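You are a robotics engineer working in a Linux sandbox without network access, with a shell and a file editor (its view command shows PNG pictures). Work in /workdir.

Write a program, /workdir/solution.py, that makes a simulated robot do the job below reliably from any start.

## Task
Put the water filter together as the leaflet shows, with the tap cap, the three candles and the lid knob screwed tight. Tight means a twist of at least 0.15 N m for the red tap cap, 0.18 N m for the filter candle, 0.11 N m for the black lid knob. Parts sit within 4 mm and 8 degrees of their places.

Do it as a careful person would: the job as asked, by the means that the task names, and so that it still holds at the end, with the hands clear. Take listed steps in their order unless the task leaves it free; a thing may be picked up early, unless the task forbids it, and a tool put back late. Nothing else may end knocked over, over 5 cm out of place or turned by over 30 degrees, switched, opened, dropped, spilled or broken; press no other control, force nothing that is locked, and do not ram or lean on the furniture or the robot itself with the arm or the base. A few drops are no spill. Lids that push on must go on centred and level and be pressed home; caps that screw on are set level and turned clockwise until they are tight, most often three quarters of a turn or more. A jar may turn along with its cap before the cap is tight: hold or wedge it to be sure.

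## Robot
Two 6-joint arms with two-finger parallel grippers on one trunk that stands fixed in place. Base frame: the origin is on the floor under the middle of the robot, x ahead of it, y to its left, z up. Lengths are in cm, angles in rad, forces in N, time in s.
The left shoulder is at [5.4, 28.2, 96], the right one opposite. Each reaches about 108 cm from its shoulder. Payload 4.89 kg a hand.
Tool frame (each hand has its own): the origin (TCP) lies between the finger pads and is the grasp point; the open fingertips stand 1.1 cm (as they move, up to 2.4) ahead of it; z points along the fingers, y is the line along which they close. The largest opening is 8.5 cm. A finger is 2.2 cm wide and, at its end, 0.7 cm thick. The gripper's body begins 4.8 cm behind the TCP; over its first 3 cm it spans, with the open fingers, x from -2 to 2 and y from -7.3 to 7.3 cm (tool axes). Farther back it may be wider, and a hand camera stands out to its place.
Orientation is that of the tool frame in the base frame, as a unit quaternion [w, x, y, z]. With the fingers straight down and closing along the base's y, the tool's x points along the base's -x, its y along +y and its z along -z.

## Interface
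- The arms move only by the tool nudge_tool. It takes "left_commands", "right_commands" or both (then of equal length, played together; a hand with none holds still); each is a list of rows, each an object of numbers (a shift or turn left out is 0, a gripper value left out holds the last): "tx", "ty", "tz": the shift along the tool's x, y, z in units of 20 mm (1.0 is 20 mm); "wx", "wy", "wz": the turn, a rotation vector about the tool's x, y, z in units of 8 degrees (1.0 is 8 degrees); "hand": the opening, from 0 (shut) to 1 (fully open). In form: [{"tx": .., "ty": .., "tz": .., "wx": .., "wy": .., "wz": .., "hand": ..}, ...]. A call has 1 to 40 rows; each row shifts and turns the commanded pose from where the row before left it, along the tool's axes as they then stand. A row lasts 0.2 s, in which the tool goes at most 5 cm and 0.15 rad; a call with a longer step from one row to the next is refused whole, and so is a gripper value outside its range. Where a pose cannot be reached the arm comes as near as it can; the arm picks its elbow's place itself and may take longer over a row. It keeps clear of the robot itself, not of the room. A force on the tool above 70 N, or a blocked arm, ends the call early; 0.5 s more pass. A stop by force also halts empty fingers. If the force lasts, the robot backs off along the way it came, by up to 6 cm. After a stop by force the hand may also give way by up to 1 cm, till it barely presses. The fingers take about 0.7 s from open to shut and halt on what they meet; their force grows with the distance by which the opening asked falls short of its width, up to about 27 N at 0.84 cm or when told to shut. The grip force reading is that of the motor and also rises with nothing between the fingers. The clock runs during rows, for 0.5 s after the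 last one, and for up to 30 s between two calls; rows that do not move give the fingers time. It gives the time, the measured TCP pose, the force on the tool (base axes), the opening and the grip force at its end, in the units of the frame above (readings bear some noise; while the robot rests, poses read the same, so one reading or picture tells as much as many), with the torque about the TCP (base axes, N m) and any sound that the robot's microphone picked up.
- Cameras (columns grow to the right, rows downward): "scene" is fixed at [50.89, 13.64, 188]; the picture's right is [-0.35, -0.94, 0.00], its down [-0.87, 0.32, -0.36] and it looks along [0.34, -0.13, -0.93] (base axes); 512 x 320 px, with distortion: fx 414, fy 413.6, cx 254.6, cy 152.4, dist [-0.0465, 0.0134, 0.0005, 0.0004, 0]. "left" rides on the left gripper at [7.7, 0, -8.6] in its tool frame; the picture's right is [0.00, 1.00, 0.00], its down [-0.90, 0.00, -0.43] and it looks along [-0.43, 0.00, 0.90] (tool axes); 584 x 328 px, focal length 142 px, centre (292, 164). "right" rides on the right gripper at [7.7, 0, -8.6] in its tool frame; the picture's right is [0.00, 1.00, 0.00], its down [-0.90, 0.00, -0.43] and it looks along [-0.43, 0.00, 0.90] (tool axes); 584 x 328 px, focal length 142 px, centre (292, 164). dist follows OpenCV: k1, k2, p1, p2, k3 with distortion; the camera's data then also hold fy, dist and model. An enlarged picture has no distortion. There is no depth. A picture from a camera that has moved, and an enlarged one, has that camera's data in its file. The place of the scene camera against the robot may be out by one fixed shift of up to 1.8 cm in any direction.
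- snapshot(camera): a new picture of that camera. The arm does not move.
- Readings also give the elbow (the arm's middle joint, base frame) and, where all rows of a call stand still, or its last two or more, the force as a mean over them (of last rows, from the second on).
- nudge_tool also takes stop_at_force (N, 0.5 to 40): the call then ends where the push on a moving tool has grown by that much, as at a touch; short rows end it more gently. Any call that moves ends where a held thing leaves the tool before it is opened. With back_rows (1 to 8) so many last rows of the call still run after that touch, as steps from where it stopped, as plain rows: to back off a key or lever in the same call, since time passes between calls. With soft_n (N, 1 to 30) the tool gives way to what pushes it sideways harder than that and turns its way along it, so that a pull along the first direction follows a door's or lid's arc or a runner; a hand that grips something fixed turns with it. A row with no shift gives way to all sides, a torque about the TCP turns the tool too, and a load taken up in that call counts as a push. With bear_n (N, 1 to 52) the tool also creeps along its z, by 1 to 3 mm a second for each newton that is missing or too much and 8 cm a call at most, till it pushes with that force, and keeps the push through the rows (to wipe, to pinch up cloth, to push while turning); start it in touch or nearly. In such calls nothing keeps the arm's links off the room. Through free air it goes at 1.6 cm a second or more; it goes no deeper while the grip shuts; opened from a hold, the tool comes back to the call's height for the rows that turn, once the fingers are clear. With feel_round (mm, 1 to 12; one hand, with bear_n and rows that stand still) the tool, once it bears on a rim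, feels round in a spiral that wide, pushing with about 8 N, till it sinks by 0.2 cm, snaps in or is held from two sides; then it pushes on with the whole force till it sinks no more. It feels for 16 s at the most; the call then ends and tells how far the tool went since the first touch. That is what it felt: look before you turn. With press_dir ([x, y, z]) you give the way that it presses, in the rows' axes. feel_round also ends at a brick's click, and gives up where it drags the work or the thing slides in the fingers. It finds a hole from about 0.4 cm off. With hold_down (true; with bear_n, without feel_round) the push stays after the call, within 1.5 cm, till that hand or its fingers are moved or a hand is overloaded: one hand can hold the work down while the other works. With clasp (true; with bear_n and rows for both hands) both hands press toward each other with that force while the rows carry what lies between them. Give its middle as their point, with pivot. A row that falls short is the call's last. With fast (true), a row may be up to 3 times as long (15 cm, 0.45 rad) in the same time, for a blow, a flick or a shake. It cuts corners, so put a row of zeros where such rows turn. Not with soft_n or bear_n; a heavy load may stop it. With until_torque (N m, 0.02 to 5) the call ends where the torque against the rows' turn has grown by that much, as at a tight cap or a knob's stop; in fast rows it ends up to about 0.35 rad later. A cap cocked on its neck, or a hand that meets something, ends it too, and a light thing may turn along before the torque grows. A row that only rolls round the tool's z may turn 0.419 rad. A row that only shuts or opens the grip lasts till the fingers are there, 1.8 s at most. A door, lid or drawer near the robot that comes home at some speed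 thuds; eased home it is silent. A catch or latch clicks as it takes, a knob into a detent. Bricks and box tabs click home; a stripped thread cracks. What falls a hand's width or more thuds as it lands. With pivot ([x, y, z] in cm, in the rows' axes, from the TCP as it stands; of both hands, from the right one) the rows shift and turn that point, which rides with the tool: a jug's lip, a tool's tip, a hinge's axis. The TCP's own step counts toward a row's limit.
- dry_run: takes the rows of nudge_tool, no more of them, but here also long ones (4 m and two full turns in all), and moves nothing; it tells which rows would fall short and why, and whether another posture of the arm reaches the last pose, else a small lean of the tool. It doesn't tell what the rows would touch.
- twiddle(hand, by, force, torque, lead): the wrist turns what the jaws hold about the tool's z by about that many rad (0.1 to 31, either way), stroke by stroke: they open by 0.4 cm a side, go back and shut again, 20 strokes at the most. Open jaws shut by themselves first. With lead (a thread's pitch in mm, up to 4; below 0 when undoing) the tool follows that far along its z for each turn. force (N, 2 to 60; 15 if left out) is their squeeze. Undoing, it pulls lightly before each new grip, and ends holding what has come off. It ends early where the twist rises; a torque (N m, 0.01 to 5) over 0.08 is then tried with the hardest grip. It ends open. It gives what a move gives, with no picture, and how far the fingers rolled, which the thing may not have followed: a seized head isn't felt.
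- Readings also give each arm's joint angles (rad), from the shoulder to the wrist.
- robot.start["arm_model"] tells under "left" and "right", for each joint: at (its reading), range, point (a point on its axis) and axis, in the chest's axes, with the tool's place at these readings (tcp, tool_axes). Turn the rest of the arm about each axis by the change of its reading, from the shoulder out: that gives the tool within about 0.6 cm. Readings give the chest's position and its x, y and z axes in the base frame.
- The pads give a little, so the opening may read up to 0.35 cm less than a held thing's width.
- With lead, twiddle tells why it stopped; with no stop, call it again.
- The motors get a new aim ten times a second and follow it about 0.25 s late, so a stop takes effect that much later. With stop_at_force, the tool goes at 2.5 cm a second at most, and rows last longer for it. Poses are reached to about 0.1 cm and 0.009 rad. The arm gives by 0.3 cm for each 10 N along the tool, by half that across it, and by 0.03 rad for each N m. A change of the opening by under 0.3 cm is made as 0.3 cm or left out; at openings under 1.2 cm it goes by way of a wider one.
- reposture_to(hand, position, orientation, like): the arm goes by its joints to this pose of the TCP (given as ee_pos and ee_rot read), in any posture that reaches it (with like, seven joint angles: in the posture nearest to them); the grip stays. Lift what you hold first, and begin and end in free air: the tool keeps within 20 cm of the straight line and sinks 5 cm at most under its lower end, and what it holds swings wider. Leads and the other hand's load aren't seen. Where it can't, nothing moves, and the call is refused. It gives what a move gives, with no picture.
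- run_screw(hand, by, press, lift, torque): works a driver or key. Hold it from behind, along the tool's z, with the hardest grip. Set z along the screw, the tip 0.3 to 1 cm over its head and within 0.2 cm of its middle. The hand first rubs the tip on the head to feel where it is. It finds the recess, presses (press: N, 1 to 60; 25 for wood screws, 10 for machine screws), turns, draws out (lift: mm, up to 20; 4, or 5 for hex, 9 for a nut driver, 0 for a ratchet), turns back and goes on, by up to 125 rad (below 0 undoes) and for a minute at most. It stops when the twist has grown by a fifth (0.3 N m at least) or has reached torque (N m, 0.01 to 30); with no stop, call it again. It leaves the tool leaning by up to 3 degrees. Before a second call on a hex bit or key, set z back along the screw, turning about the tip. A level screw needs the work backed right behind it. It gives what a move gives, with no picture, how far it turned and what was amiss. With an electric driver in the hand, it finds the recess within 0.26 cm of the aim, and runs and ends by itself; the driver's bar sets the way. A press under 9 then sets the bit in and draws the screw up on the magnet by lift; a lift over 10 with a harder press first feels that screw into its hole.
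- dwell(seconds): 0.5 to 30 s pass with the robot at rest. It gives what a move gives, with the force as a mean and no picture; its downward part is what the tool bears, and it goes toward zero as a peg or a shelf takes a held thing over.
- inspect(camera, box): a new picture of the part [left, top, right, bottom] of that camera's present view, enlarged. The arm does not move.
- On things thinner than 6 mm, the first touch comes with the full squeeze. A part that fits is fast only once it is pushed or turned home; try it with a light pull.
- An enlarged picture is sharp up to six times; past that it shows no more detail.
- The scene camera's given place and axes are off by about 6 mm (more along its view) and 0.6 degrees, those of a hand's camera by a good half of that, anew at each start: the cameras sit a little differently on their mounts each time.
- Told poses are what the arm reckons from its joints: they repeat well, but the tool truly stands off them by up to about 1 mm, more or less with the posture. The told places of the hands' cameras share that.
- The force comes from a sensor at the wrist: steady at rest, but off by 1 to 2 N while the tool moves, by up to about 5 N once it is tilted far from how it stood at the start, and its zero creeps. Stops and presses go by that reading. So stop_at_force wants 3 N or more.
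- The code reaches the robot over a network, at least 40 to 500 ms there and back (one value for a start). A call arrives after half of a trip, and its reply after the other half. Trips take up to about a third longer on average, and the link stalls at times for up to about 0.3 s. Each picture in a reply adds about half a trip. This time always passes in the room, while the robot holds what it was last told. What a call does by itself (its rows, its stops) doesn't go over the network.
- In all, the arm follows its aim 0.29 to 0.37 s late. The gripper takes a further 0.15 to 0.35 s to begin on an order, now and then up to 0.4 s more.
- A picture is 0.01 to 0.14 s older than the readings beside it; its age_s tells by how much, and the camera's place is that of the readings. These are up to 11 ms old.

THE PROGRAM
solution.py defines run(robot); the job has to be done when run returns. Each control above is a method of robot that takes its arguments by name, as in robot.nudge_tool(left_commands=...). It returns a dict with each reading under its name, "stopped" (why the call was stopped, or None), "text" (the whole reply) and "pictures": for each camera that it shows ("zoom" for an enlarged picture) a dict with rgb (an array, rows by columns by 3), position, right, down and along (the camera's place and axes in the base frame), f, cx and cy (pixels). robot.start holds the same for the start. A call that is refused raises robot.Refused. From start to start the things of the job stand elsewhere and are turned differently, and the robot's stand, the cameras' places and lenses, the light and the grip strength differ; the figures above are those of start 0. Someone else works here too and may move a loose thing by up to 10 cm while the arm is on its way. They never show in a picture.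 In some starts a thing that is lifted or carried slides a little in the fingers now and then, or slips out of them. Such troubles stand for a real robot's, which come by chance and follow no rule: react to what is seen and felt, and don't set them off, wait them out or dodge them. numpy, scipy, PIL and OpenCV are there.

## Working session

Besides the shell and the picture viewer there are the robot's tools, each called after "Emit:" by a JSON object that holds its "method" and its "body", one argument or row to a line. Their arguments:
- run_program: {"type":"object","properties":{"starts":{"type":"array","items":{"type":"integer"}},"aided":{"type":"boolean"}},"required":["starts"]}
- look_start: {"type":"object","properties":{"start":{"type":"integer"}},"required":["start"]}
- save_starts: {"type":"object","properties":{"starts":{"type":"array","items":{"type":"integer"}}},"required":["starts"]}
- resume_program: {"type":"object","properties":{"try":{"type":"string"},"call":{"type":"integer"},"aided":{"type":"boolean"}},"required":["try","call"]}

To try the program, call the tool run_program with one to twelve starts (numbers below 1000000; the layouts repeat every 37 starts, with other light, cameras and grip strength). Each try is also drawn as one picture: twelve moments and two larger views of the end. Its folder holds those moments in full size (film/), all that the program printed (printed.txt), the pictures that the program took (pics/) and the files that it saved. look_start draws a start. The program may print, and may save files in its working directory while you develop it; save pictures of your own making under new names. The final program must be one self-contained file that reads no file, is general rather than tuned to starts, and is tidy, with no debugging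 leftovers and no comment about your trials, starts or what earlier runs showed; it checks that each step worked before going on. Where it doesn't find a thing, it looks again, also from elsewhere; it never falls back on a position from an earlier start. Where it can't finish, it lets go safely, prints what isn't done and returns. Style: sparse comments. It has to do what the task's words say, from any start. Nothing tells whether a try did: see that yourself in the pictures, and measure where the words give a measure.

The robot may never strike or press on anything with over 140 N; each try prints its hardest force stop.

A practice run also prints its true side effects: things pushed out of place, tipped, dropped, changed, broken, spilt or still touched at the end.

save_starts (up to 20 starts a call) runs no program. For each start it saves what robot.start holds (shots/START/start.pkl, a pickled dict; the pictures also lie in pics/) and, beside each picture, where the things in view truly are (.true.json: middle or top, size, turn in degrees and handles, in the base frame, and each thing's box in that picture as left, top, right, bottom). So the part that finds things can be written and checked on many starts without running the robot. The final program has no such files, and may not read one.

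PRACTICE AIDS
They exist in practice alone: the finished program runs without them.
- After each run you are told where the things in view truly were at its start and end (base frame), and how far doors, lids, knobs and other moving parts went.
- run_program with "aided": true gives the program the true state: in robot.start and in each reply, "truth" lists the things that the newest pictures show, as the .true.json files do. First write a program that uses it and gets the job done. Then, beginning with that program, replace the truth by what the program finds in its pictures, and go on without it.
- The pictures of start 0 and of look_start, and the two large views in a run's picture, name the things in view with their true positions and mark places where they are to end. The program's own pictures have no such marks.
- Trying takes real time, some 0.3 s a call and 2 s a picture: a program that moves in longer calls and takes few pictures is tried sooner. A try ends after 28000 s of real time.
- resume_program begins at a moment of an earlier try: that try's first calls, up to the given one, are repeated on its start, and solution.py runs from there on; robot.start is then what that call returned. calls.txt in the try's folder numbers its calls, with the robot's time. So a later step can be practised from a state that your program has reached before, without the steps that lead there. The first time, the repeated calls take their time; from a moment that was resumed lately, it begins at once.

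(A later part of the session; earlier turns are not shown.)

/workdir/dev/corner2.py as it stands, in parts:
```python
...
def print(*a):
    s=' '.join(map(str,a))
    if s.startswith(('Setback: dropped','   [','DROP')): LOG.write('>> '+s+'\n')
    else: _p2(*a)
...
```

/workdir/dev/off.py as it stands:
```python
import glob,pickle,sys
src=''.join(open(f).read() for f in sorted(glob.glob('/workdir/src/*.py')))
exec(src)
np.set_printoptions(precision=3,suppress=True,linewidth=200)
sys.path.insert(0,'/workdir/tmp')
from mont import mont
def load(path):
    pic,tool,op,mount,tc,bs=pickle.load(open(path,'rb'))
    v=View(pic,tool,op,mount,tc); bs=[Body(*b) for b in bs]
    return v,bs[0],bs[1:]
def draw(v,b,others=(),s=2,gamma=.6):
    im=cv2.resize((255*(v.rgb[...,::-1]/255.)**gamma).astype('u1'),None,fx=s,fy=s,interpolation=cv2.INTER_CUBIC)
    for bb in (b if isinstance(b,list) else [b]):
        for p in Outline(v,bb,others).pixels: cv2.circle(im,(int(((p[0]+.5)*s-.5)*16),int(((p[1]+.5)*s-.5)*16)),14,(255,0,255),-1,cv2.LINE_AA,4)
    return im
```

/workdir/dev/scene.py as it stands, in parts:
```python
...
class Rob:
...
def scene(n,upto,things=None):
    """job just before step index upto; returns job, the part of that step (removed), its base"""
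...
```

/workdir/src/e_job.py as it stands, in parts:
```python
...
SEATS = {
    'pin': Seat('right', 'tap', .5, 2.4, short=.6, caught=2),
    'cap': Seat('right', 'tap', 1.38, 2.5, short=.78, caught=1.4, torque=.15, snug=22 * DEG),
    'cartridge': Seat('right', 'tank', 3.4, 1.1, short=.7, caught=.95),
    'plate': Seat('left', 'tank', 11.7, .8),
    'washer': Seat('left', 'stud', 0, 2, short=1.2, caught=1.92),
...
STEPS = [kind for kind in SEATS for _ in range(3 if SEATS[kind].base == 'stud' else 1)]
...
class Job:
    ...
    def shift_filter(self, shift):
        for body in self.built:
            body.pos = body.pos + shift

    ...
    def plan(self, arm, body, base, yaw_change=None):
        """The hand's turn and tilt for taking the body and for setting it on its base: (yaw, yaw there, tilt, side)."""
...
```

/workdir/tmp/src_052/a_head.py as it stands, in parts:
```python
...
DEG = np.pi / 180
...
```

```bash
cd /workdir && cat > tmp/e6.py <<'E'
exec(open('/workdir/dev/scene.py').read())
for n in (0,7,13):
  print(n,Job(Rob(n)).right.shoulder,Job(Rob(n)).left.shoulder)
print(' '*10,*['%5s'%k[:5] for k in STEPS])
for x,y in product((90,92,94,96,98,100),(-11,-3,5)):
    if (y>0)!=(sys.argv[1]=='1') and y!=-3 or (y==-3 and (x%4==0)!=(sys.argv[1]=='1')): continue
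    row=[]
    for i,k in enumerate(STEPS):
        n=0
        job,body,base=scene(n,i); job.loose.append(body)
        job.shift_filter(np.r_[x,y,74]-job.built[0].pos)
        job.loose=[b for b in job.loose if b is body]
        job.rack=21*DEG
        costs=[]; job.note=lambda *a: costs.append((a[2],a[3][2]))
        try: job.plan(getattr(job,SEATS[k].side),body,base,.1 if k=='plate' else None); row.append('%2.0f/%2.0f'%costs[0])
        except Trouble: row.append('  ---')
    print('%4d %4d '%(x,y),*row)
E
python3 tmp/e6.py 0 > tmp/o0.txt & python3 tmp/e6.py 1 > tmp/o1.txt; wait; head -4 tmp/o0.txt; (tail -n +5 tmp/o0.txt; tail -n +5 tmp/o1.txt) | sort -k2,2n -k1,1n
```

```text
0 [  6.01 -41.99  96.  ] [ 6.01 42.01 96.  ]
7 [  6.   -42.01  96.  ] [ 6.   41.99 96.  ]
13 [  5.99 -42.    95.98] [ 5.99 42.   95.98]
             pin   cap cartr plate washe washe washe candl candl candl  ring upper sieve   lid  knob
  90  -11   1/ 0  2/25  0/ 5  2/25  7/40  9/40  5/25  1/20  1/ 5  0/ 0 15/40  0/ 0  6/40  2/35  2/15
  92  -11   1/ 0  2/20  1/10  2/30  7/40 14/40  5/25  2/25  1/10  0/ 5 16/40  0/ 5 11/40  2/40  2/20
  94  -11   1/ 0  2/20  1/15  2/35 11/45 15/35  6/30  2/30  1/15  1/10 16/40  1/10 15/45  2/40  3/30
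  96  -11   1/ 0  2/20  1/15  3/40 16/50 17/40  7/35  2/35  2/25  2/15 18/40  1/20 17/45  3/45  3/35
  98  -11   1/ 0  2/20  2/20  3/45   --- 24/45  8/35  3/45  2/30  2/30 18/40  1/20  9/40  6/50  3/40
 100  -11   1/ 0  2/20  2/25  3/45   --- 28/50 12/45   ---  2/35  3/40 22/45  1/25  2/35   ---  7/45
  90   -3   1/ 0  2/25  1/10  1/10  6/30  7/25  5/25  2/25  1/15  1/ 5 11/10  1/10  1/15  1/25  2/25
  92   -3   1/ 0  2/25  1/15  1/15  6/30  8/30  5/25  2/35  2/25  1/10 16/45  1/15  1/20  2/30  3/30
  94   -3   1/ 0  3/25  2/20  2/20  7/35 10/40  5/25  3/40  2/35  2/25 16/45  1/20  1/25  2/30  3/35
  96   -3   1/ 0  3/25  2/25  2/25  7/40 13/45  6/25  3/50  3/40  2/35 18/40  1/25  2/30  2/35  4/40
  98   -3   2/ 0  3/30  3/30  2/30 10/45 17/35  6/30   ---  3/40  3/45 18/35  2/30  2/35  2/40 11/50
 100   -3   2/ 5  3/30  4/30  3/35 15/50 18/40  7/35   ---  4/50  3/40 17/40  2/35  2/40  3/45   ---
  90    5   1/ 0  2/25  2/20  1/ 0  5/20  6/20  5/25  2/40  2/35  2/20  6/ 0  1/20  1/25  1/15  3/35
  92    5   1/ 0  2/20  2/25  1/ 5  5/25  7/25  5/25  3/50  3/45  2/25  6/ 0  1/25  2/30  1/20  3/40
  94    5   2/ 5  2/20  2/25  1/15  6/30  8/30  5/25   ---  4/40  2/35 11/10  2/30  2/35  1/25 11/50
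  96    5   2/ 5  2/20  4/30  2/20  6/35  9/40  5/25   ---  4/50  3/40 15/40  2/35  2/35  2/30   ---
  98    5   2/10  3/35  4/35  2/25  6/35 13/30  5/25   ---   ---  3/45 17/40  2/40  2/40  2/35   ---
 100    5   3/15  3/35 10/40  2/30  7/40 15/35  6/30   ---   ---  8/50 16/40  2/40  6/45  2/40   ---
```

```bash
cd /workdir && ls && cat build.sh && wc -l src/*.py && ls dev tmp | head -100
```

```text
__pycache__
build.sh
dev
last.sh
pics
runs
shots
solution.py
src
start0
tmp
#!/bin/bash
cd /workdir
if [ -z "$1" ]; then
  cat src/*.py | python3 -c "
import sys,re
s=sys.stdin.read()
s=s.replace('    def note(self, *args):\n        pass\n\n','')
s=re.sub(r'(?m)^ *self\.note\(.*\n','',s)
sys.stdout.write(s.rstrip()+'\n')" > solution.py
else cat src/*.py dev/hooks.py "$@" > solution.py; fi
python3 -m py_compile solution.py
   57 src/a_head.py
  172 src/b_shapes.py
  332 src/c_vision.py
  243 src/d_arm.py
  905 src/e_job.py
 1709 total
dev:
axis.py
core0.py
corner.py
corner2.py
dims.py
dims_fit.py
dims_show.py
dragt.py
dragx.py
drop.py
e1.py
e2.py
e3.py
e4.py
e5.py
explib.py
flip.py
full.py
grip_rect.py
hooks.py
kin.py
off.py
pl.py
quick.py
rect.py
res25.py
scene.py
stats.py
stuck.py
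surv.py
t_cal.py
t_cal2.py
t_search.py
t_stud.py
three.py
tight.py
upto.py
x1.py
x2.py
x3.py
x4.py

tmp:
cal.py
cal2.py
crowded.pkl
dims.pkl
e1.py
e2.py
e3.py
e4.py
e5.py
e6.py
judge.py
log.txt
m.png
m1.png
m2.png
m25.png
m3.png
mont.py
o0.txt
o1.txt
p_new.pkl
p_old.pkl
solution_046.py
solution_052.py
src_026
src_030
src_035
src_042
src_045
src_051
src_052
stats.py
t.py
t_ident.py
tidy.py
wrows.pkl
wtest.py
wtest2.py
wtest3.py
```

```bash
cd /workdir && cat src/e_job.py | head -520
```

```text
# ---------------------------------------------------------------- the job

class Grip:
    """How a part is held: the width, the radius at which that lies, and how low the fingertips come."""

    def __init__(self, width, tips, gap=1.8, radius=0., floor=None, shut=0., tilt_cost=3):
        self.width, self.tips, self.gap, self.radius, self.floor, self.shut = width, tips, gap, radius, floor, shut
        self.tilt_cost = tilt_cost

    def pose(self, body, yaw, tilt, side=0):
        rot, lean = tool_axes(yaw, tilt), swing(UP, body.rot[:, 2])
        back = .5 * min(1, tilt / (25 * DEG))
        floor = body.ground + .08 - body.pos[2] if self.floor is None else self.floor
        height = max(self.tips, floor + (1.1 - back) * np.sin(tilt))
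        point = height * UP + side * self.radius * rot[:, 1] - rot @ [back, 0, finger_tip(self.width)]
        return body.pos + lean @ point, lean @ rot


class LowGrip(Grip):
    """A hold on a fallen part, across it or by its ends. The fingertips stay off the table, also once it is tipped."""

    def __init__(self, body, by_ends=False, along=0.):
        usual = GRIPS[body.kind]
        super().__init__(body.shape.height if by_ends else usual.width, 0, 1.2, shut=0 if by_ends else usual.shut)
        self.by_ends, self.along = by_ends, along

    def pose(self, body, yaw, tilt, side=0):
        if not body.head_down:
            yaw += wrap(bearing(body.rot[:, 2]) + self.by_ends * np.pi / 2 - yaw, np.pi)
        length = 2 * body.shape.radius if body.head_down or self.by_ends else body.shape.height
        rot = tool_axes(yaw, tilt)
        ahead = min(max(length / 2 - .15 - 1.1 * np.cos(tilt), 0), .9 * np.sin(tilt))
        down = min(.9 * np.cos(tilt), body.middle[2] - body.bottom - .1 - 1.1 * abs(np.sin(tilt)))
        point = body.middle + self.along * body.rot[:, 2] + ahead * heading(yaw) - down * UP
        return point - rot[:, 2] * finger_tip(self.width), rot


class Seat:
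    """Where a part goes: how high over the foot of its base.

    Above that place it first meets the base at entry. The hand brings it down to short, or at least to caught,
    from where it finds its own way. If there is a torque it is screwed in until that rises, then on in steps of snug.
    """

    def __init__(self, side, base, height, entry, short=0., caught=.25, torque=0., snug=0., press=4.):
        self.side, self.base, self.height = side, base, height
        self.entry, self.short, self.caught = entry, short, caught
        self.torque, self.snug, self.press = torque, snug, press

    def place(self, base, above=0.):
        return base.pos + (self.height + above) * UP


GRIPS = {
    'pin': Grip(1.2, 2.1),
    'cap': Grip(3.1, 1.0),
    'cartridge': Grip(4.5, 4.4),
    'plate': Grip(.5, 1.5, gap=1.2, radius=6.84, floor=1.45),
    'washer': Grip(3.0, -.05, gap=1.4, shut=2.4, tilt_cost=9),
    'candle': Grip(3.6, 4.2),
    'ring': Grip(.73, .4, radius=7.53, floor=.3),
    'upper tank': Grip(.3, 7.3, radius=7.35),
    'sieve': Grip(1.6, .5, floor=.48),
    'lid': Grip(2.6, 1.7, floor=1.7),
    'knob': Grip(3.2, .5, floor=.3),
}
SEATS = {
    'pin': Seat('right', 'tap', .5, 2.4, short=.6, caught=2),
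    'cap': Seat('right', 'tap', 1.38, 2.5, short=.78, caught=1.4, torque=.15, snug=22 * DEG),
    'cartridge': Seat('right', 'tank', 3.4, 1.1, short=.7, caught=.95),
    'plate': Seat('left', 'tank', 11.7, .8),
    'washer': Seat('left', 'stud', 0, 2, short=1.2, caught=1.92),
    'candle': Seat('right', 'stud', .5, 1.5, short=.8, caught=1.2, torque=.18, snug=8 * DEG),
    'ring': Seat('left', 'plate', 1.3, 1.8, short=1.45, caught=1.7),
    'upper tank': Seat('right', 'plate', 2.18, .92),
    'sieve': Seat('right', 'upper tank', 8.6, 1.4),
    'lid': Seat('left', 'sieve', 1.08, .7),
    'knob': Seat('right', 'lid', 2.8, 1.4, short=.5, caught=1, torque=.11, snug=14 * DEG, press=12),
}
STEPS = [kind for kind in SEATS for _ in range(3 if SEATS[kind].base == 'stud' else 1)]
LEAST_QUALITY = {'tank': .42, 'plate': .7, 'sieve': .5, 'ring': .5, 'upper tank': .3, 'lid': .45, 'cartridge': .5,
                 'cap': .4, 'pin': .3, 'candle': .38, 'knob': .42, 'washer': .42}
CARRIERS = {'stud': 'plate', 'tap': 'tank'}
FLOORS = {'tank': 3.4, 'plate': 1.3, 'sieve': .33, 'lid': 1.3}
WIDE_BOX, NARROW_BOX = (142, 0, 442, 168), (188, 75, 396, 192)
RACK_HEIGHT = 1.3
TAP_RADIUS, TAP_FOOT = 11.92, 4.1
STUD_RADIUS, PLATE_DRAG = 4.0, 5 * DEG
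TIP, YAWS = 35 * DEG, np.arange(-160, 161, 20) * DEG
STROKE, THREAD = 90 * DEG, 4 * 360 * DEG
SOFTNESS = .055
SURE = .38
CRAMPED, NEAR_EDGE = 7, 64
ATTEMPTS = 5


class Job:
    def __init__(self, robot):
        self.left, self.right = Arm(robot, 'left'), Arm(robot, 'right')
        self.active = None
        self.loose, self.built, self.not_again = [], [], []
        self.rack = 0.
        self.grip = self.origin = self.let_go = None
        self.done = self.failures = 0

    # ---- the room

    def bodies(self, *without):
        return [b for b in self.built + self.loose if b not in without]

    def part(self, kind):
        parts = [b for b in self.loose if b.kind == kind]
        if not parts:
            raise Trouble(f'cannot find the {kind}')
        return parts[0]

    def fixed(self, *kinds):
        return [b for b in self.built if b.kind in kinds]

    def forget(self, body):
        self.loose = [b for b in self.loose if b is not body]

    def ground(self, places):
        """How high the surface lies on which something would come to rest."""
        heights = np.full(places.shape[:-1], TABLE)
        for body in self.bodies():
            if body.kind in FLOORS:
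                over = span(places - body.pos) < body.shape.radius - .5
                heights = np.maximum(heights, over * (body.pos[2] + FLOORS[body.kind]))
        return heights

    def crowding(self, points, body):
        """A cost that grows as points at a body, or the room straight above them, come near the other parts."""
        cost = 0.
        for other in self.bodies(body):
            near = (span(points - other.middle) < other.spread + 1.5) & (points[:, 2] < other.top + 1.5)
            if near.any():
                room = other.distance(points[near], filled=span(body.middle - other.middle) > other.spread).min()
                cost += 3 * max(0, 1.2 - room) + 30 * max(0, .3 - room)
        return cost

    def strain(self, arm, points, pose, body, rise=4):
        """A cost for a hand at a body: near other parts, the table or the leaflet, or at the end of its reach."""
        spare = min(arm.spare_reach(pose), arm.spare_reach(raised(pose, rise)))
        if spare < .7 or abs(yaw_of(pose[1]) - arm.facing(pose[0])) > 160 * DEG:
            return np.inf
        points = arm.placed(points, pose)
        beyond = (points[:, 0] - .3 * (points[:, 2] - TABLE)).max() - max(100, body.middle[0] + body.spread + 2)
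        low = points[(points - pose[0]) @ pose[1][:, 2] < -4, 2].min() - TABLE
        limits = .3 * max(0, 3 - spare) + max(0, beyond) + 3 * max(0, 2.5 - low)
        return self.crowding(points, body) + limits + 15 * sum(pose_gap(pose, p) < 2 for p in self.not_again)

    def lift(self, arm, points, pose, margin):
        """How far the hand has to rise from a pose for its points to stand clear over everything."""
        points = arm.placed(points, pose)
        floor = np.full(len(points), TABLE)
        for body in self.bodies():
            over = span(points - body.middle) < body.spread + margin
            floor[over] = np.maximum(floor[over], body.top)
        return max(0, (floor + margin - points[:, 2]).max())

    def travel(self, arm, goal, opening=None, margin=1.5):
        """Takes the hand and its load to a pose, by the lowest way that passes over everything."""
        self.use(arm)
        start = arm.pose
        points = np.vstack([hand_points(arm.opening), hand_points(opening or arm.opening)])[::2]
        if arm.load:
            points = np.vstack([points, arm.load.world(arm.load.shape.skin)])
        count = int(span(goal[0] - start[0]) / 1.5 + turn_between(start, goal) / .12) + 3
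        poses = blend(start, goal, np.linspace(0, 1, count))
        lifts = np.array([self.lift(arm, points, pose, margin) for pose in poses])
        for i in range(count):
            for j in range(i + 2, count):
                lifts[i:j + 1] = np.maximum(lifts[i:j + 1], np.linspace(lifts[i], lifts[j], j + 1 - i))
        path = [raised(pose, lift) for pose, lift in zip(poses, lifts)]
        step = 2.2 if arm.load else 3.5
        stopped = lifts[0] > .5 and arm.move(path[0], step=step)
        stopped = stopped or arm.move(*path[1:], opening=opening, step=step, trust=.25)
        if stopped:
            raise Trouble(stopped)
        if lifts[-1] > .05 and arm.creep(goal, 6):
            raise Trouble('the hand met something on its way down')

    def use(self, arm):
        """Gives one arm the room: the other draws back."""
        other, self.active = self.active, arm
        if other is not None and other is not arm:
            self.park(other)
            self.active = arm

    def park(self, arm):
        self.active = arm
        self.travel(arm, (np.array([52, .85 * arm.shoulder[1], TABLE + 34]), tool_axes(0, 0)))

    # ---- finding

    def missing(self):
        have = [b.kind for b in self.bodies()]
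        return [kind for kind in LEAST_QUALITY if have.count(kind) < max(STEPS.count(kind), 1)]

    def survey(self, first):
        """Looks down from one high stand after another while a part is missing. Yields (arm, views, area)."""
        stands = [(72, -24, 0), (74, 24, 0), (82, -40, .5), (84, 38, -.3), (78, -8, -.5), (78, 8, .5)]
        if first is self.left:
            stands[:2] = stands[1::-1]
        for x, y, yaw in stands:
            if not self.missing():
                return
            arm = self.left if y > 0 else self.right
            self.travel(arm, (np.array([x, y, TABLE + 38]), tool_axes(yaw, 12 * DEG)), opening=0.)
            if arm.table_colour is None:
                view = arm.picture(WIDE_BOX)
                spots = np.array([(x + a, y + b * np.sign(y), TABLE) for a in range(-8, 20) for b in range(-25, 15)])
                arm.table_colour = np.median(view.sample(view.tones, view.project(spots[view.sees(spots)])[None])[0], 0)
            yield arm, [arm.picture(WIDE_BOX), arm.picture(NARROW_BOX)], (x - 22, 112, y - 38, y + 34)

    def find_all(self):
        """Finds the parts as they have been laid out."""
        sightings = []
        for arm, views, area in self.survey(self.right):
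            doubt = 1 if sightings else 1.3
            for kind, view in product(self.missing(), views):
                height = TABLE + RACK_HEIGHT * (kind == 'washer')
                sightings += [(value, body, view, arm) for value, body in search(view, kind, lambda _: height, area, 6)]
            for value, body, view, arm in sorted(sightings, key=lambda s: (-s[1].shape.radius, -s[0])):
                others = self.bodies()
                if (body.kind in self.missing() and value > doubt * LEAST_QUALITY[body.kind]
                        and quality(view, body, others)[1] > .4
                        and all(span(body.pos - b.pos) > body.shape.radius + b.shape.radius - 1 for b in others)):
                    self.note('found', body.kind, body.pos, value)
                    self.loose.append(body)
                    arm.found[body] = view

    def find_again(self, first):
        """Finds parts that have been moved or dropped, however they have come to lie."""
        ruled_out = []
        for arm, views, area in self.survey(first):
            self.forget_gone(views[0], self.loose)
            for kind in self.missing():
                postures = SHAPES[kind].postures
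                sightings = [s for view in views for s in search(view, kind, self.ground, area, 8, postures)]
                self.note('sightings', kind, [(round(v, 2), b.middle, round(b.lean / DEG)) for v, b in sorted(sightings, key=lambda s: -s[0])])
                for value, body in sorted(sightings, key=lambda s: -s[0]):
                    likely = value > .7 * LEAST_QUALITY[kind] and self.apart(body, self.bodies() + ruled_out)
                    if likely and kind in self.missing() and not self.examine(arm, body):
                        ruled_out.append(body)

    @staticmethod
    def apart(body, others):
        return all(np.linalg.norm(body.middle - b.middle) > 2.2 for b in others if b.shape.small == body.shape.small)

    def forget_gone(self, view, bodies):
        """Forgets those bodies that the picture does not show where they stood, and returns them."""
        gone = []
        for body in bodies:
            _, value, share = refine(view, body, .6, self.bodies(body))
            self.note('around', body.kind, value, share)
            if share > .7 and value < .25:
                gone.append(body)
                self.forget(body)
        return gone

    def examine(self, arm, body):
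        """Looks from two sides at how a part lies. Returns whether it is there.

        Of its kind it will be taken first if it lies on another part, else last.
        """
        kind, others, views = body.kind, self.bodies(), []
        self.loose.append(body)
        for swivel in (-.9, .9):
            self.visit(arm, body, 15 + body.spread, swivel, 30 * DEG, views)
            views.append(arm.look(body, margin=3))
        self.forget(body)
        place = np.r_[body.middle[:2], self.ground(body.middle)]
        guesses = [resting(kind, place, rot) for rot in body.shape.postures]
        if kind == 'washer':
            guesses.append(Body(kind, np.r_[place[:2], TABLE + RACK_HEIGHT]))
        value, body = identify(views, guesses, others)
        if f'{kind} bore' in SHAPES:
            reverse = locate(views, resting(kind, place, body.rot * [-1, 1, -1]), others)[1]
            self.note('bore', bore_shows(views, body, others), bore_shows(views, reverse, others))
            body = max(body, reverse, key=lambda guess: bore_shows(views, guess, others))
        self.note('examine', views[0], body, others, value, body.middle)
        self.note('examine2', views[1], body, others)
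        if value < LEAST_QUALITY[kind] or body.bottom < TABLE - .45 or not self.apart(body, others):
            return False
        body.ground = self.ground(body.middle)
        self.loose.insert(0 if body.ground > TABLE else len(self.loose), body)
        return True

    def viewpoint(self, arm, body, distance, swivel=0., tilt=10 * DEG, unlike=()):
        """A pose from which the camera has the body in the free part of its picture, unlike some earlier views."""
        points = hand_points(FULL_OPENING)
        screens = [b for b in self.bodies(body) if not b.shape.glass] if body in self.loose else []
        swivels = [share * swivel for share in (1, .8, .6, .3, 0)] + [-1.3, 1.3, -1.8, 1.8, 0]
        for yaw, lean in product(swivels, [tilt, *np.arange(0, 46, 5) * DEG]):
            rot = tool_axes(arm.facing(body.pos) + yaw, lean)
            pose = body.middle - distance * rot @ [-np.sin(.2), 0, np.cos(.2)] - rot @ CAMERA[0], rot
            pose = raised(pose, max(body.top + 6 - pose[0][2], self.lift(arm, points, pose, 3)))
            eye = pose[0] + rot @ CAMERA[0]
            if (arm.spare_reach(pose) > 1.5
                    and all(unit(eye - body.middle) @ unit(v.eye - body.middle) < .85 for v in unlike)
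                    and not any(b.shape.hides(b.local(body.middle[None]), b.local(eye))[0] for b in screens)):
                break
        return pose

    def visit(self, arm, body, *where):
        self.travel(arm, self.viewpoint(arm, body, *where), opening=FULL_OPENING)

    def calibrate(self, arm, kind):
        """Finds how the camera really sits, from views of one part with the hand turned and tilted."""
        self.find_all()
        body, views = self.part(kind), []
        for distance, swivel, tilt in ((24, -1.1, 10), (21, 0, 35 - 3 * self.failures), (24, 1.1, 10), (21, 0, 0)):
            self.visit(arm, body, distance, swivel, tilt * DEG)
            views.append(arm.look(body, margin=2))
        guess = body.copy()
        mount = calibrate(views, guess, self.bodies(body), CAMERA)
        values = [quality(view, guess, self.bodies(body), .3)[0] for view in views]
        self.note('calibrate', kind, mount[0] - CAMERA[0], guess.pos, np.array(values))
        if min(values) < .68 - .06 * self.failures or abs(guess.pos[2] - TABLE) > .3 + .1 * self.failures:
            self.forget(body)
            raise Trouble(f'the views of the {kind} do not agree')
        arm.mount, arm.shift = mount, (TABLE - guess.pos[2]) * UP
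        arm.offset, body.pos = arm.offset + arm.shift, guess.pos + arm.shift
        for other in self.loose:
            if other in arm.found and other is not body:
                arm.found[other].set_mount(mount)
                fit([arm.found[other]], slide(arm.found[other], other, 1.2))
                self.note('again', other.kind, other.pos)

    def measure(self, arm, body, radius=1., slack=FLAT, least_share=.2, held=False):
        """Fits the body to a new picture. Returns whether it is there, or None if too little of it is in sight."""
        view = arm.look(body, margin=radius + .6)
        others = self.bodies(body) + ([arm.held(view.tool)] if arm.load and not held else [])
        guess, value, share = refine(view, body, radius, others, slack=slack)
        self.note('measure', view, guess, others, value, share, guess.pos - body.pos)
        if share < least_share:
            return None
        if value > SURE * (.8 if body.shape.glass else 1):
            body.pos, body.rot = guess.pos, guess.rot
            return True
        return False

    def track(self, arm, base, radius, **options):
        """Measures a part of the filter; what is built on it and under it follows."""
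        before = base.pos
        seen = self.measure(arm, base, radius, **options)
        after, base.pos = base.pos, before
        if base.kind == 'stud':
            self.turn_plate(base, after)
            base.pos = after
        else:
            self.shift_filter(after - before)
        return seen

    def turn_plate(self, stud, place):
        """Notes that the plate has turned, so that this stud lies toward a place."""
        centre = self.fixed('plate')[0].pos
        spin = turn((bearing(place - centre) - bearing(stud.pos - centre)) * UP)
        for body in self.fixed('stud', 'washer', 'candle'):
            body.pos = centre + spin @ (body.pos - centre)

    def shift_filter(self, shift):
        for body in self.built:
            body.pos = body.pos + shift

    @staticmethod
    def align(view, carrier, bodies, reach):
        """Swings the bodies round their carrier to where they agree best with the picture."""
        def swung(angle):
            return [Body(b.kind, carrier.pos + turn(angle * UP) @ (b.pos - carrier.pos)) for b in bodies]

        def agreement(group):
            return sum(np.prod(quality(view, b, [carrier] + [o for o in group if o is not b])) for b in group)

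        for body, best in zip(bodies, max(map(swung, np.arange(-reach, reach, 1.5 * DEG)), key=agreement)):
            body.pos = best.pos
        return bodies

    def find_studs(self, arm, plate):
        floor = plate.pos + FLOORS['plate'] * UP
        studs = [Body('stud', floor + STUD_RADIUS * heading(k * 120 * DEG)) for k in range(3)]
        return self.align(arm.look(plate), plate, studs, 60 * DEG)

    def plate_turn(self, spoke):
        """How far the plate has to turn for one stud to point away from the tap once a candle has dragged it."""
        tank, tap = self.fixed('tank', 'tap')
        return wrap(bearing(tank.pos - tap.pos) + PLATE_DRAG - bearing(spoke), 120 * DEG)

    def find_filter(self, arm):
        """Looks for the filter from high up: where it stands, and how its tap and its studs are turned."""
        top = max(self.fixed('tank', 'plate', 'upper tank', 'sieve', 'lid'), key=lambda b: b.top)
        self.visit(arm, top, 32, .5 * (-1) ** self.failures * min(self.failures, 1))
        x, y, z = top.pos
        found = search(arm.look(top, margin=11), top.kind, lambda _: z, (x - 12, x + 12, y - 12, y + 12))
        self.note('filter', top.kind, top.pos, [(round(v, 2), b.pos) for v, b in found])
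        if not found or found[0][0] < .6 * LEAST_QUALITY[top.kind]:
            raise Trouble('cannot find the filter')
        shift = found[0][1].pos - top.pos
        self.shift_filter(shift)
        if span(shift) > 2:
            self.visit(arm, top, 32)
        if top.kind in CARRIERS.values():
            self.track(arm, top, .8)
            view = arm.look(self.fixed('tank')[0], top, margin=6)
            self.align(view, self.fixed('tank')[0], self.fixed('tap', 'pin', 'cap'), 80 * DEG)
            self.align(view, top, self.fixed('stud', 'washer', 'candle'), 60 * DEG)

    def look_at(self, arm, base):
        """Takes a close look at the part of the filter on which the next one goes."""
        whole = self.fixed('plate')[0] if base.kind == 'stud' else base
        for swivel in (0, .7, -.7):
            self.visit(arm, whole, {'tap': 17, 'tank': 27, 'upper tank': 25}.get(whole.kind, 21), swivel)
            if self.track(arm, whole, 1.2) and (base is whole or self.track(arm, base, .8) is not False):
                return
            self.find_filter(arm)
        raise Trouble(f'cannot make out the {base.kind}')

    def note(self, *args):
        pass

    # ---- taking

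    def plan(self, arm, body, base, yaw_change=None):
        """The hand's turn and tilt for taking the body and for setting it on its base: (yaw, yaw there, tilt, side)."""
        grip, seat = GRIPS[body.kind], SEATS[body.kind]
        goal = Body(body.kind, seat.place(base, 0 if seat.torque else seat.short + .4))
        rise = {'cartridge': 11, 'ring': 8.5, 'upper tank': 8.5}.get(body.kind, seat.entry + 3)
        opened, shut = hand_points(grip.width + grip.gap), hand_points(grip.width + .9)
        turns, strokes = np.arange(-120, 121, 10) * DEG, round(STROKE / (10 * DEG)) if seat.torque else 0
        liking = .7 * (-1) ** self.failures * (self.failures > 1)

        def cost(part, yaw, tilt, side, points, rise):
            pose, liked = grip.pose(part, yaw, tilt, side), arm.facing(part.pos) + liking
            # a part that leans is propped under its high side, so the fingers close along the level
            return self.strain(arm, points, pose, part, rise) + .3 * (yaw - liked) ** 2 + 40 * abs(pose[1][2, 1])

        best = (np.inf,)
        on_rack = body.kind == 'washer' and abs(body.pos[2] - body.ground - RACK_HEIGHT) < .5
        yaws, there = [self.rack] if on_rack else arm.facing(body.pos) + turns, arm.facing(goal.pos) + turns
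        for tilt in np.arange(0, 51, 5) * DEG:
            if grip.tilt_cost * tilt > best[0]:
                break
            for side in (-1, 1) if grip.radius else (0,):
                takes = [cost(body, yaw, tilt, side, opened, 4) + grip.tilt_cost * tilt for yaw in yaws]
                if yaw_change is not None:
                    for take, yaw in zip(takes, yaws):
                        put = cost(goal, yaw + yaw_change, tilt, side, shut, rise)
                        best = min(best, (take + put, yaw, yaw + yaw_change, tilt, side))
                    continue
                puts = np.array([cost(goal, yaw, tilt, side, shut, 0) for yaw in there])
                over = np.array([arm.spare_reach(raised(grip.pose(goal, yaw, tilt, side), rise)) < .7 for yaw in there])
                puts = [(puts[k - strokes:k + 1].mean() + puts[k - strokes:k + 1].max()) / 2
                        if k >= strokes and not over[k] else np.inf for k in range(len(puts))]
                best = min(best, (min(takes) + min(puts), yaws[np.argmin(takes)], there[np.argmin(puts)], tilt, side))
        if not np.isfinite(best[0]):
            self.forget(body)
            raise Trouble(f'cannot reach the {body.kind}')
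        self.note('plan', body.kind, best[0], np.round(np.array(best[1:4]) / DEG), best[4])
        return best[1:]

    def take(self, arm, body, grip, yaw, tilt, side=0):
        """Closes the fingers on the body."""
        around = [b for b in self.loose if span(b.middle - body.middle) < 14 + b.spread + body.spread and b is not body]
        tips = body.bottom + grip.tips
        rise = body.top + 2.5 - tips
        high = max([rise] + [b.top + 1.5 - tips for b in around])
        self.travel(arm, raised(grip.pose(body, yaw, tilt, side), high), opening=grip.width + grip.gap)
        gone = around and self.failures < 2 and self.forget_gone(arm.look(body, margin=12), around)
        if gone:
            raise Trouble(f'the {gone[0].kind} is not where it was')
        self.forget(body)
        if self.measure(arm, body, 1.) is False:
            raise Trouble(f'the {body.kind} is not where it was')
        pose = grip.pose(body, yaw, tilt, side)
        blocked = high > rise + .5 and arm.creep(raised(pose, rise), 5)
        if blocked or arm.move(raised(pose, rise - 1), trust=.5) or arm.creep(pose):
            self.not_again.append(pose)
            raise Trouble('the hand met something on its way down')
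        if self.measure(arm, body, .4) is False:
            raise Trouble(f'the fingers do not stand round the {body.kind}')
        width = arm.grip(grip.shut)
        self.note('width', width, arm.told('finger_force'))
        if not -.45 < width - grip.width < .25:
            arm.grip(grip.width + grip.gap)
            raise Trouble(f'the fingers did not close on the {body.kind}')
        arm.hold(body)
        arm.load.pos[1] -= arm.load.middle[1] + side * grip.radius
        self.grip, self.origin = grip, (body.copy(), pose[1])

    def set_down(self, arm, goal, near):
        """Lowers the held part until it rests on something, where and as the goal stands."""
        pose = arm.pose_for(goal.pos, near, goal.rot[:, 2])
        self.travel(arm, raised(pose, 3))
        if not arm.creep(raised(pose, 1), trust=1):
            arm.creep(raised(pose, -1.5), 3, step=.15)

    def plan_tipping(self, arm, body, any_way=True):
        """How best to take a fallen part: (cost, grip, yaw, tilt, whether it can then be tipped toward standing)."""
        foot, ways = bearing(-body.rot[:, 2]), []
        holds = [(LowGrip(body), YAWS if body.head_down else (foot, foot + np.pi))]
        if any_way and not body.head_down:
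            holds += [(LowGrip(body, along=share * body.shape.height), (foot, foot + np.pi))
                      for share in (-.3, -.15, .15, .3)]
            holds.append((LowGrip(body, by_ends=True), (foot - np.pi / 2, foot + np.pi / 2)))
        for grip, yaws in holds:
            points = hand_points(grip.width + grip.gap)
            for yaw, tilt in product(wrap(np.array(yaws)), TIP * np.array([1, .5, 0, -.5, -1])):
                right_way = body.head_down or body.shape.reversible or np.cos(yaw - foot) > 0
                tips = grip is holds[0][0] and tilt == TIP and right_way
                cost = self.strain(arm, points, grip.pose(body, yaw, tilt), body) + .2 * yaw ** 2
                cost += 0 if tips else 5 + abs(tilt) + abs(grip.along) + grip.by_ends
                ways.append((cost, grip, yaw, tilt, tips))
        return min(ways, key=lambda way: way[0])

    def plan_laying(self, arm, tilt):
        """A free place for the held part, with the hand at a tilt: (the part lying there, the hand's axes)."""
        points, best = hand_points(arm.opening + 2), (np.inf,)
        for x, y, yaw in product(range(66, 88, 3), range(0, 43, 3), YAWS):
```

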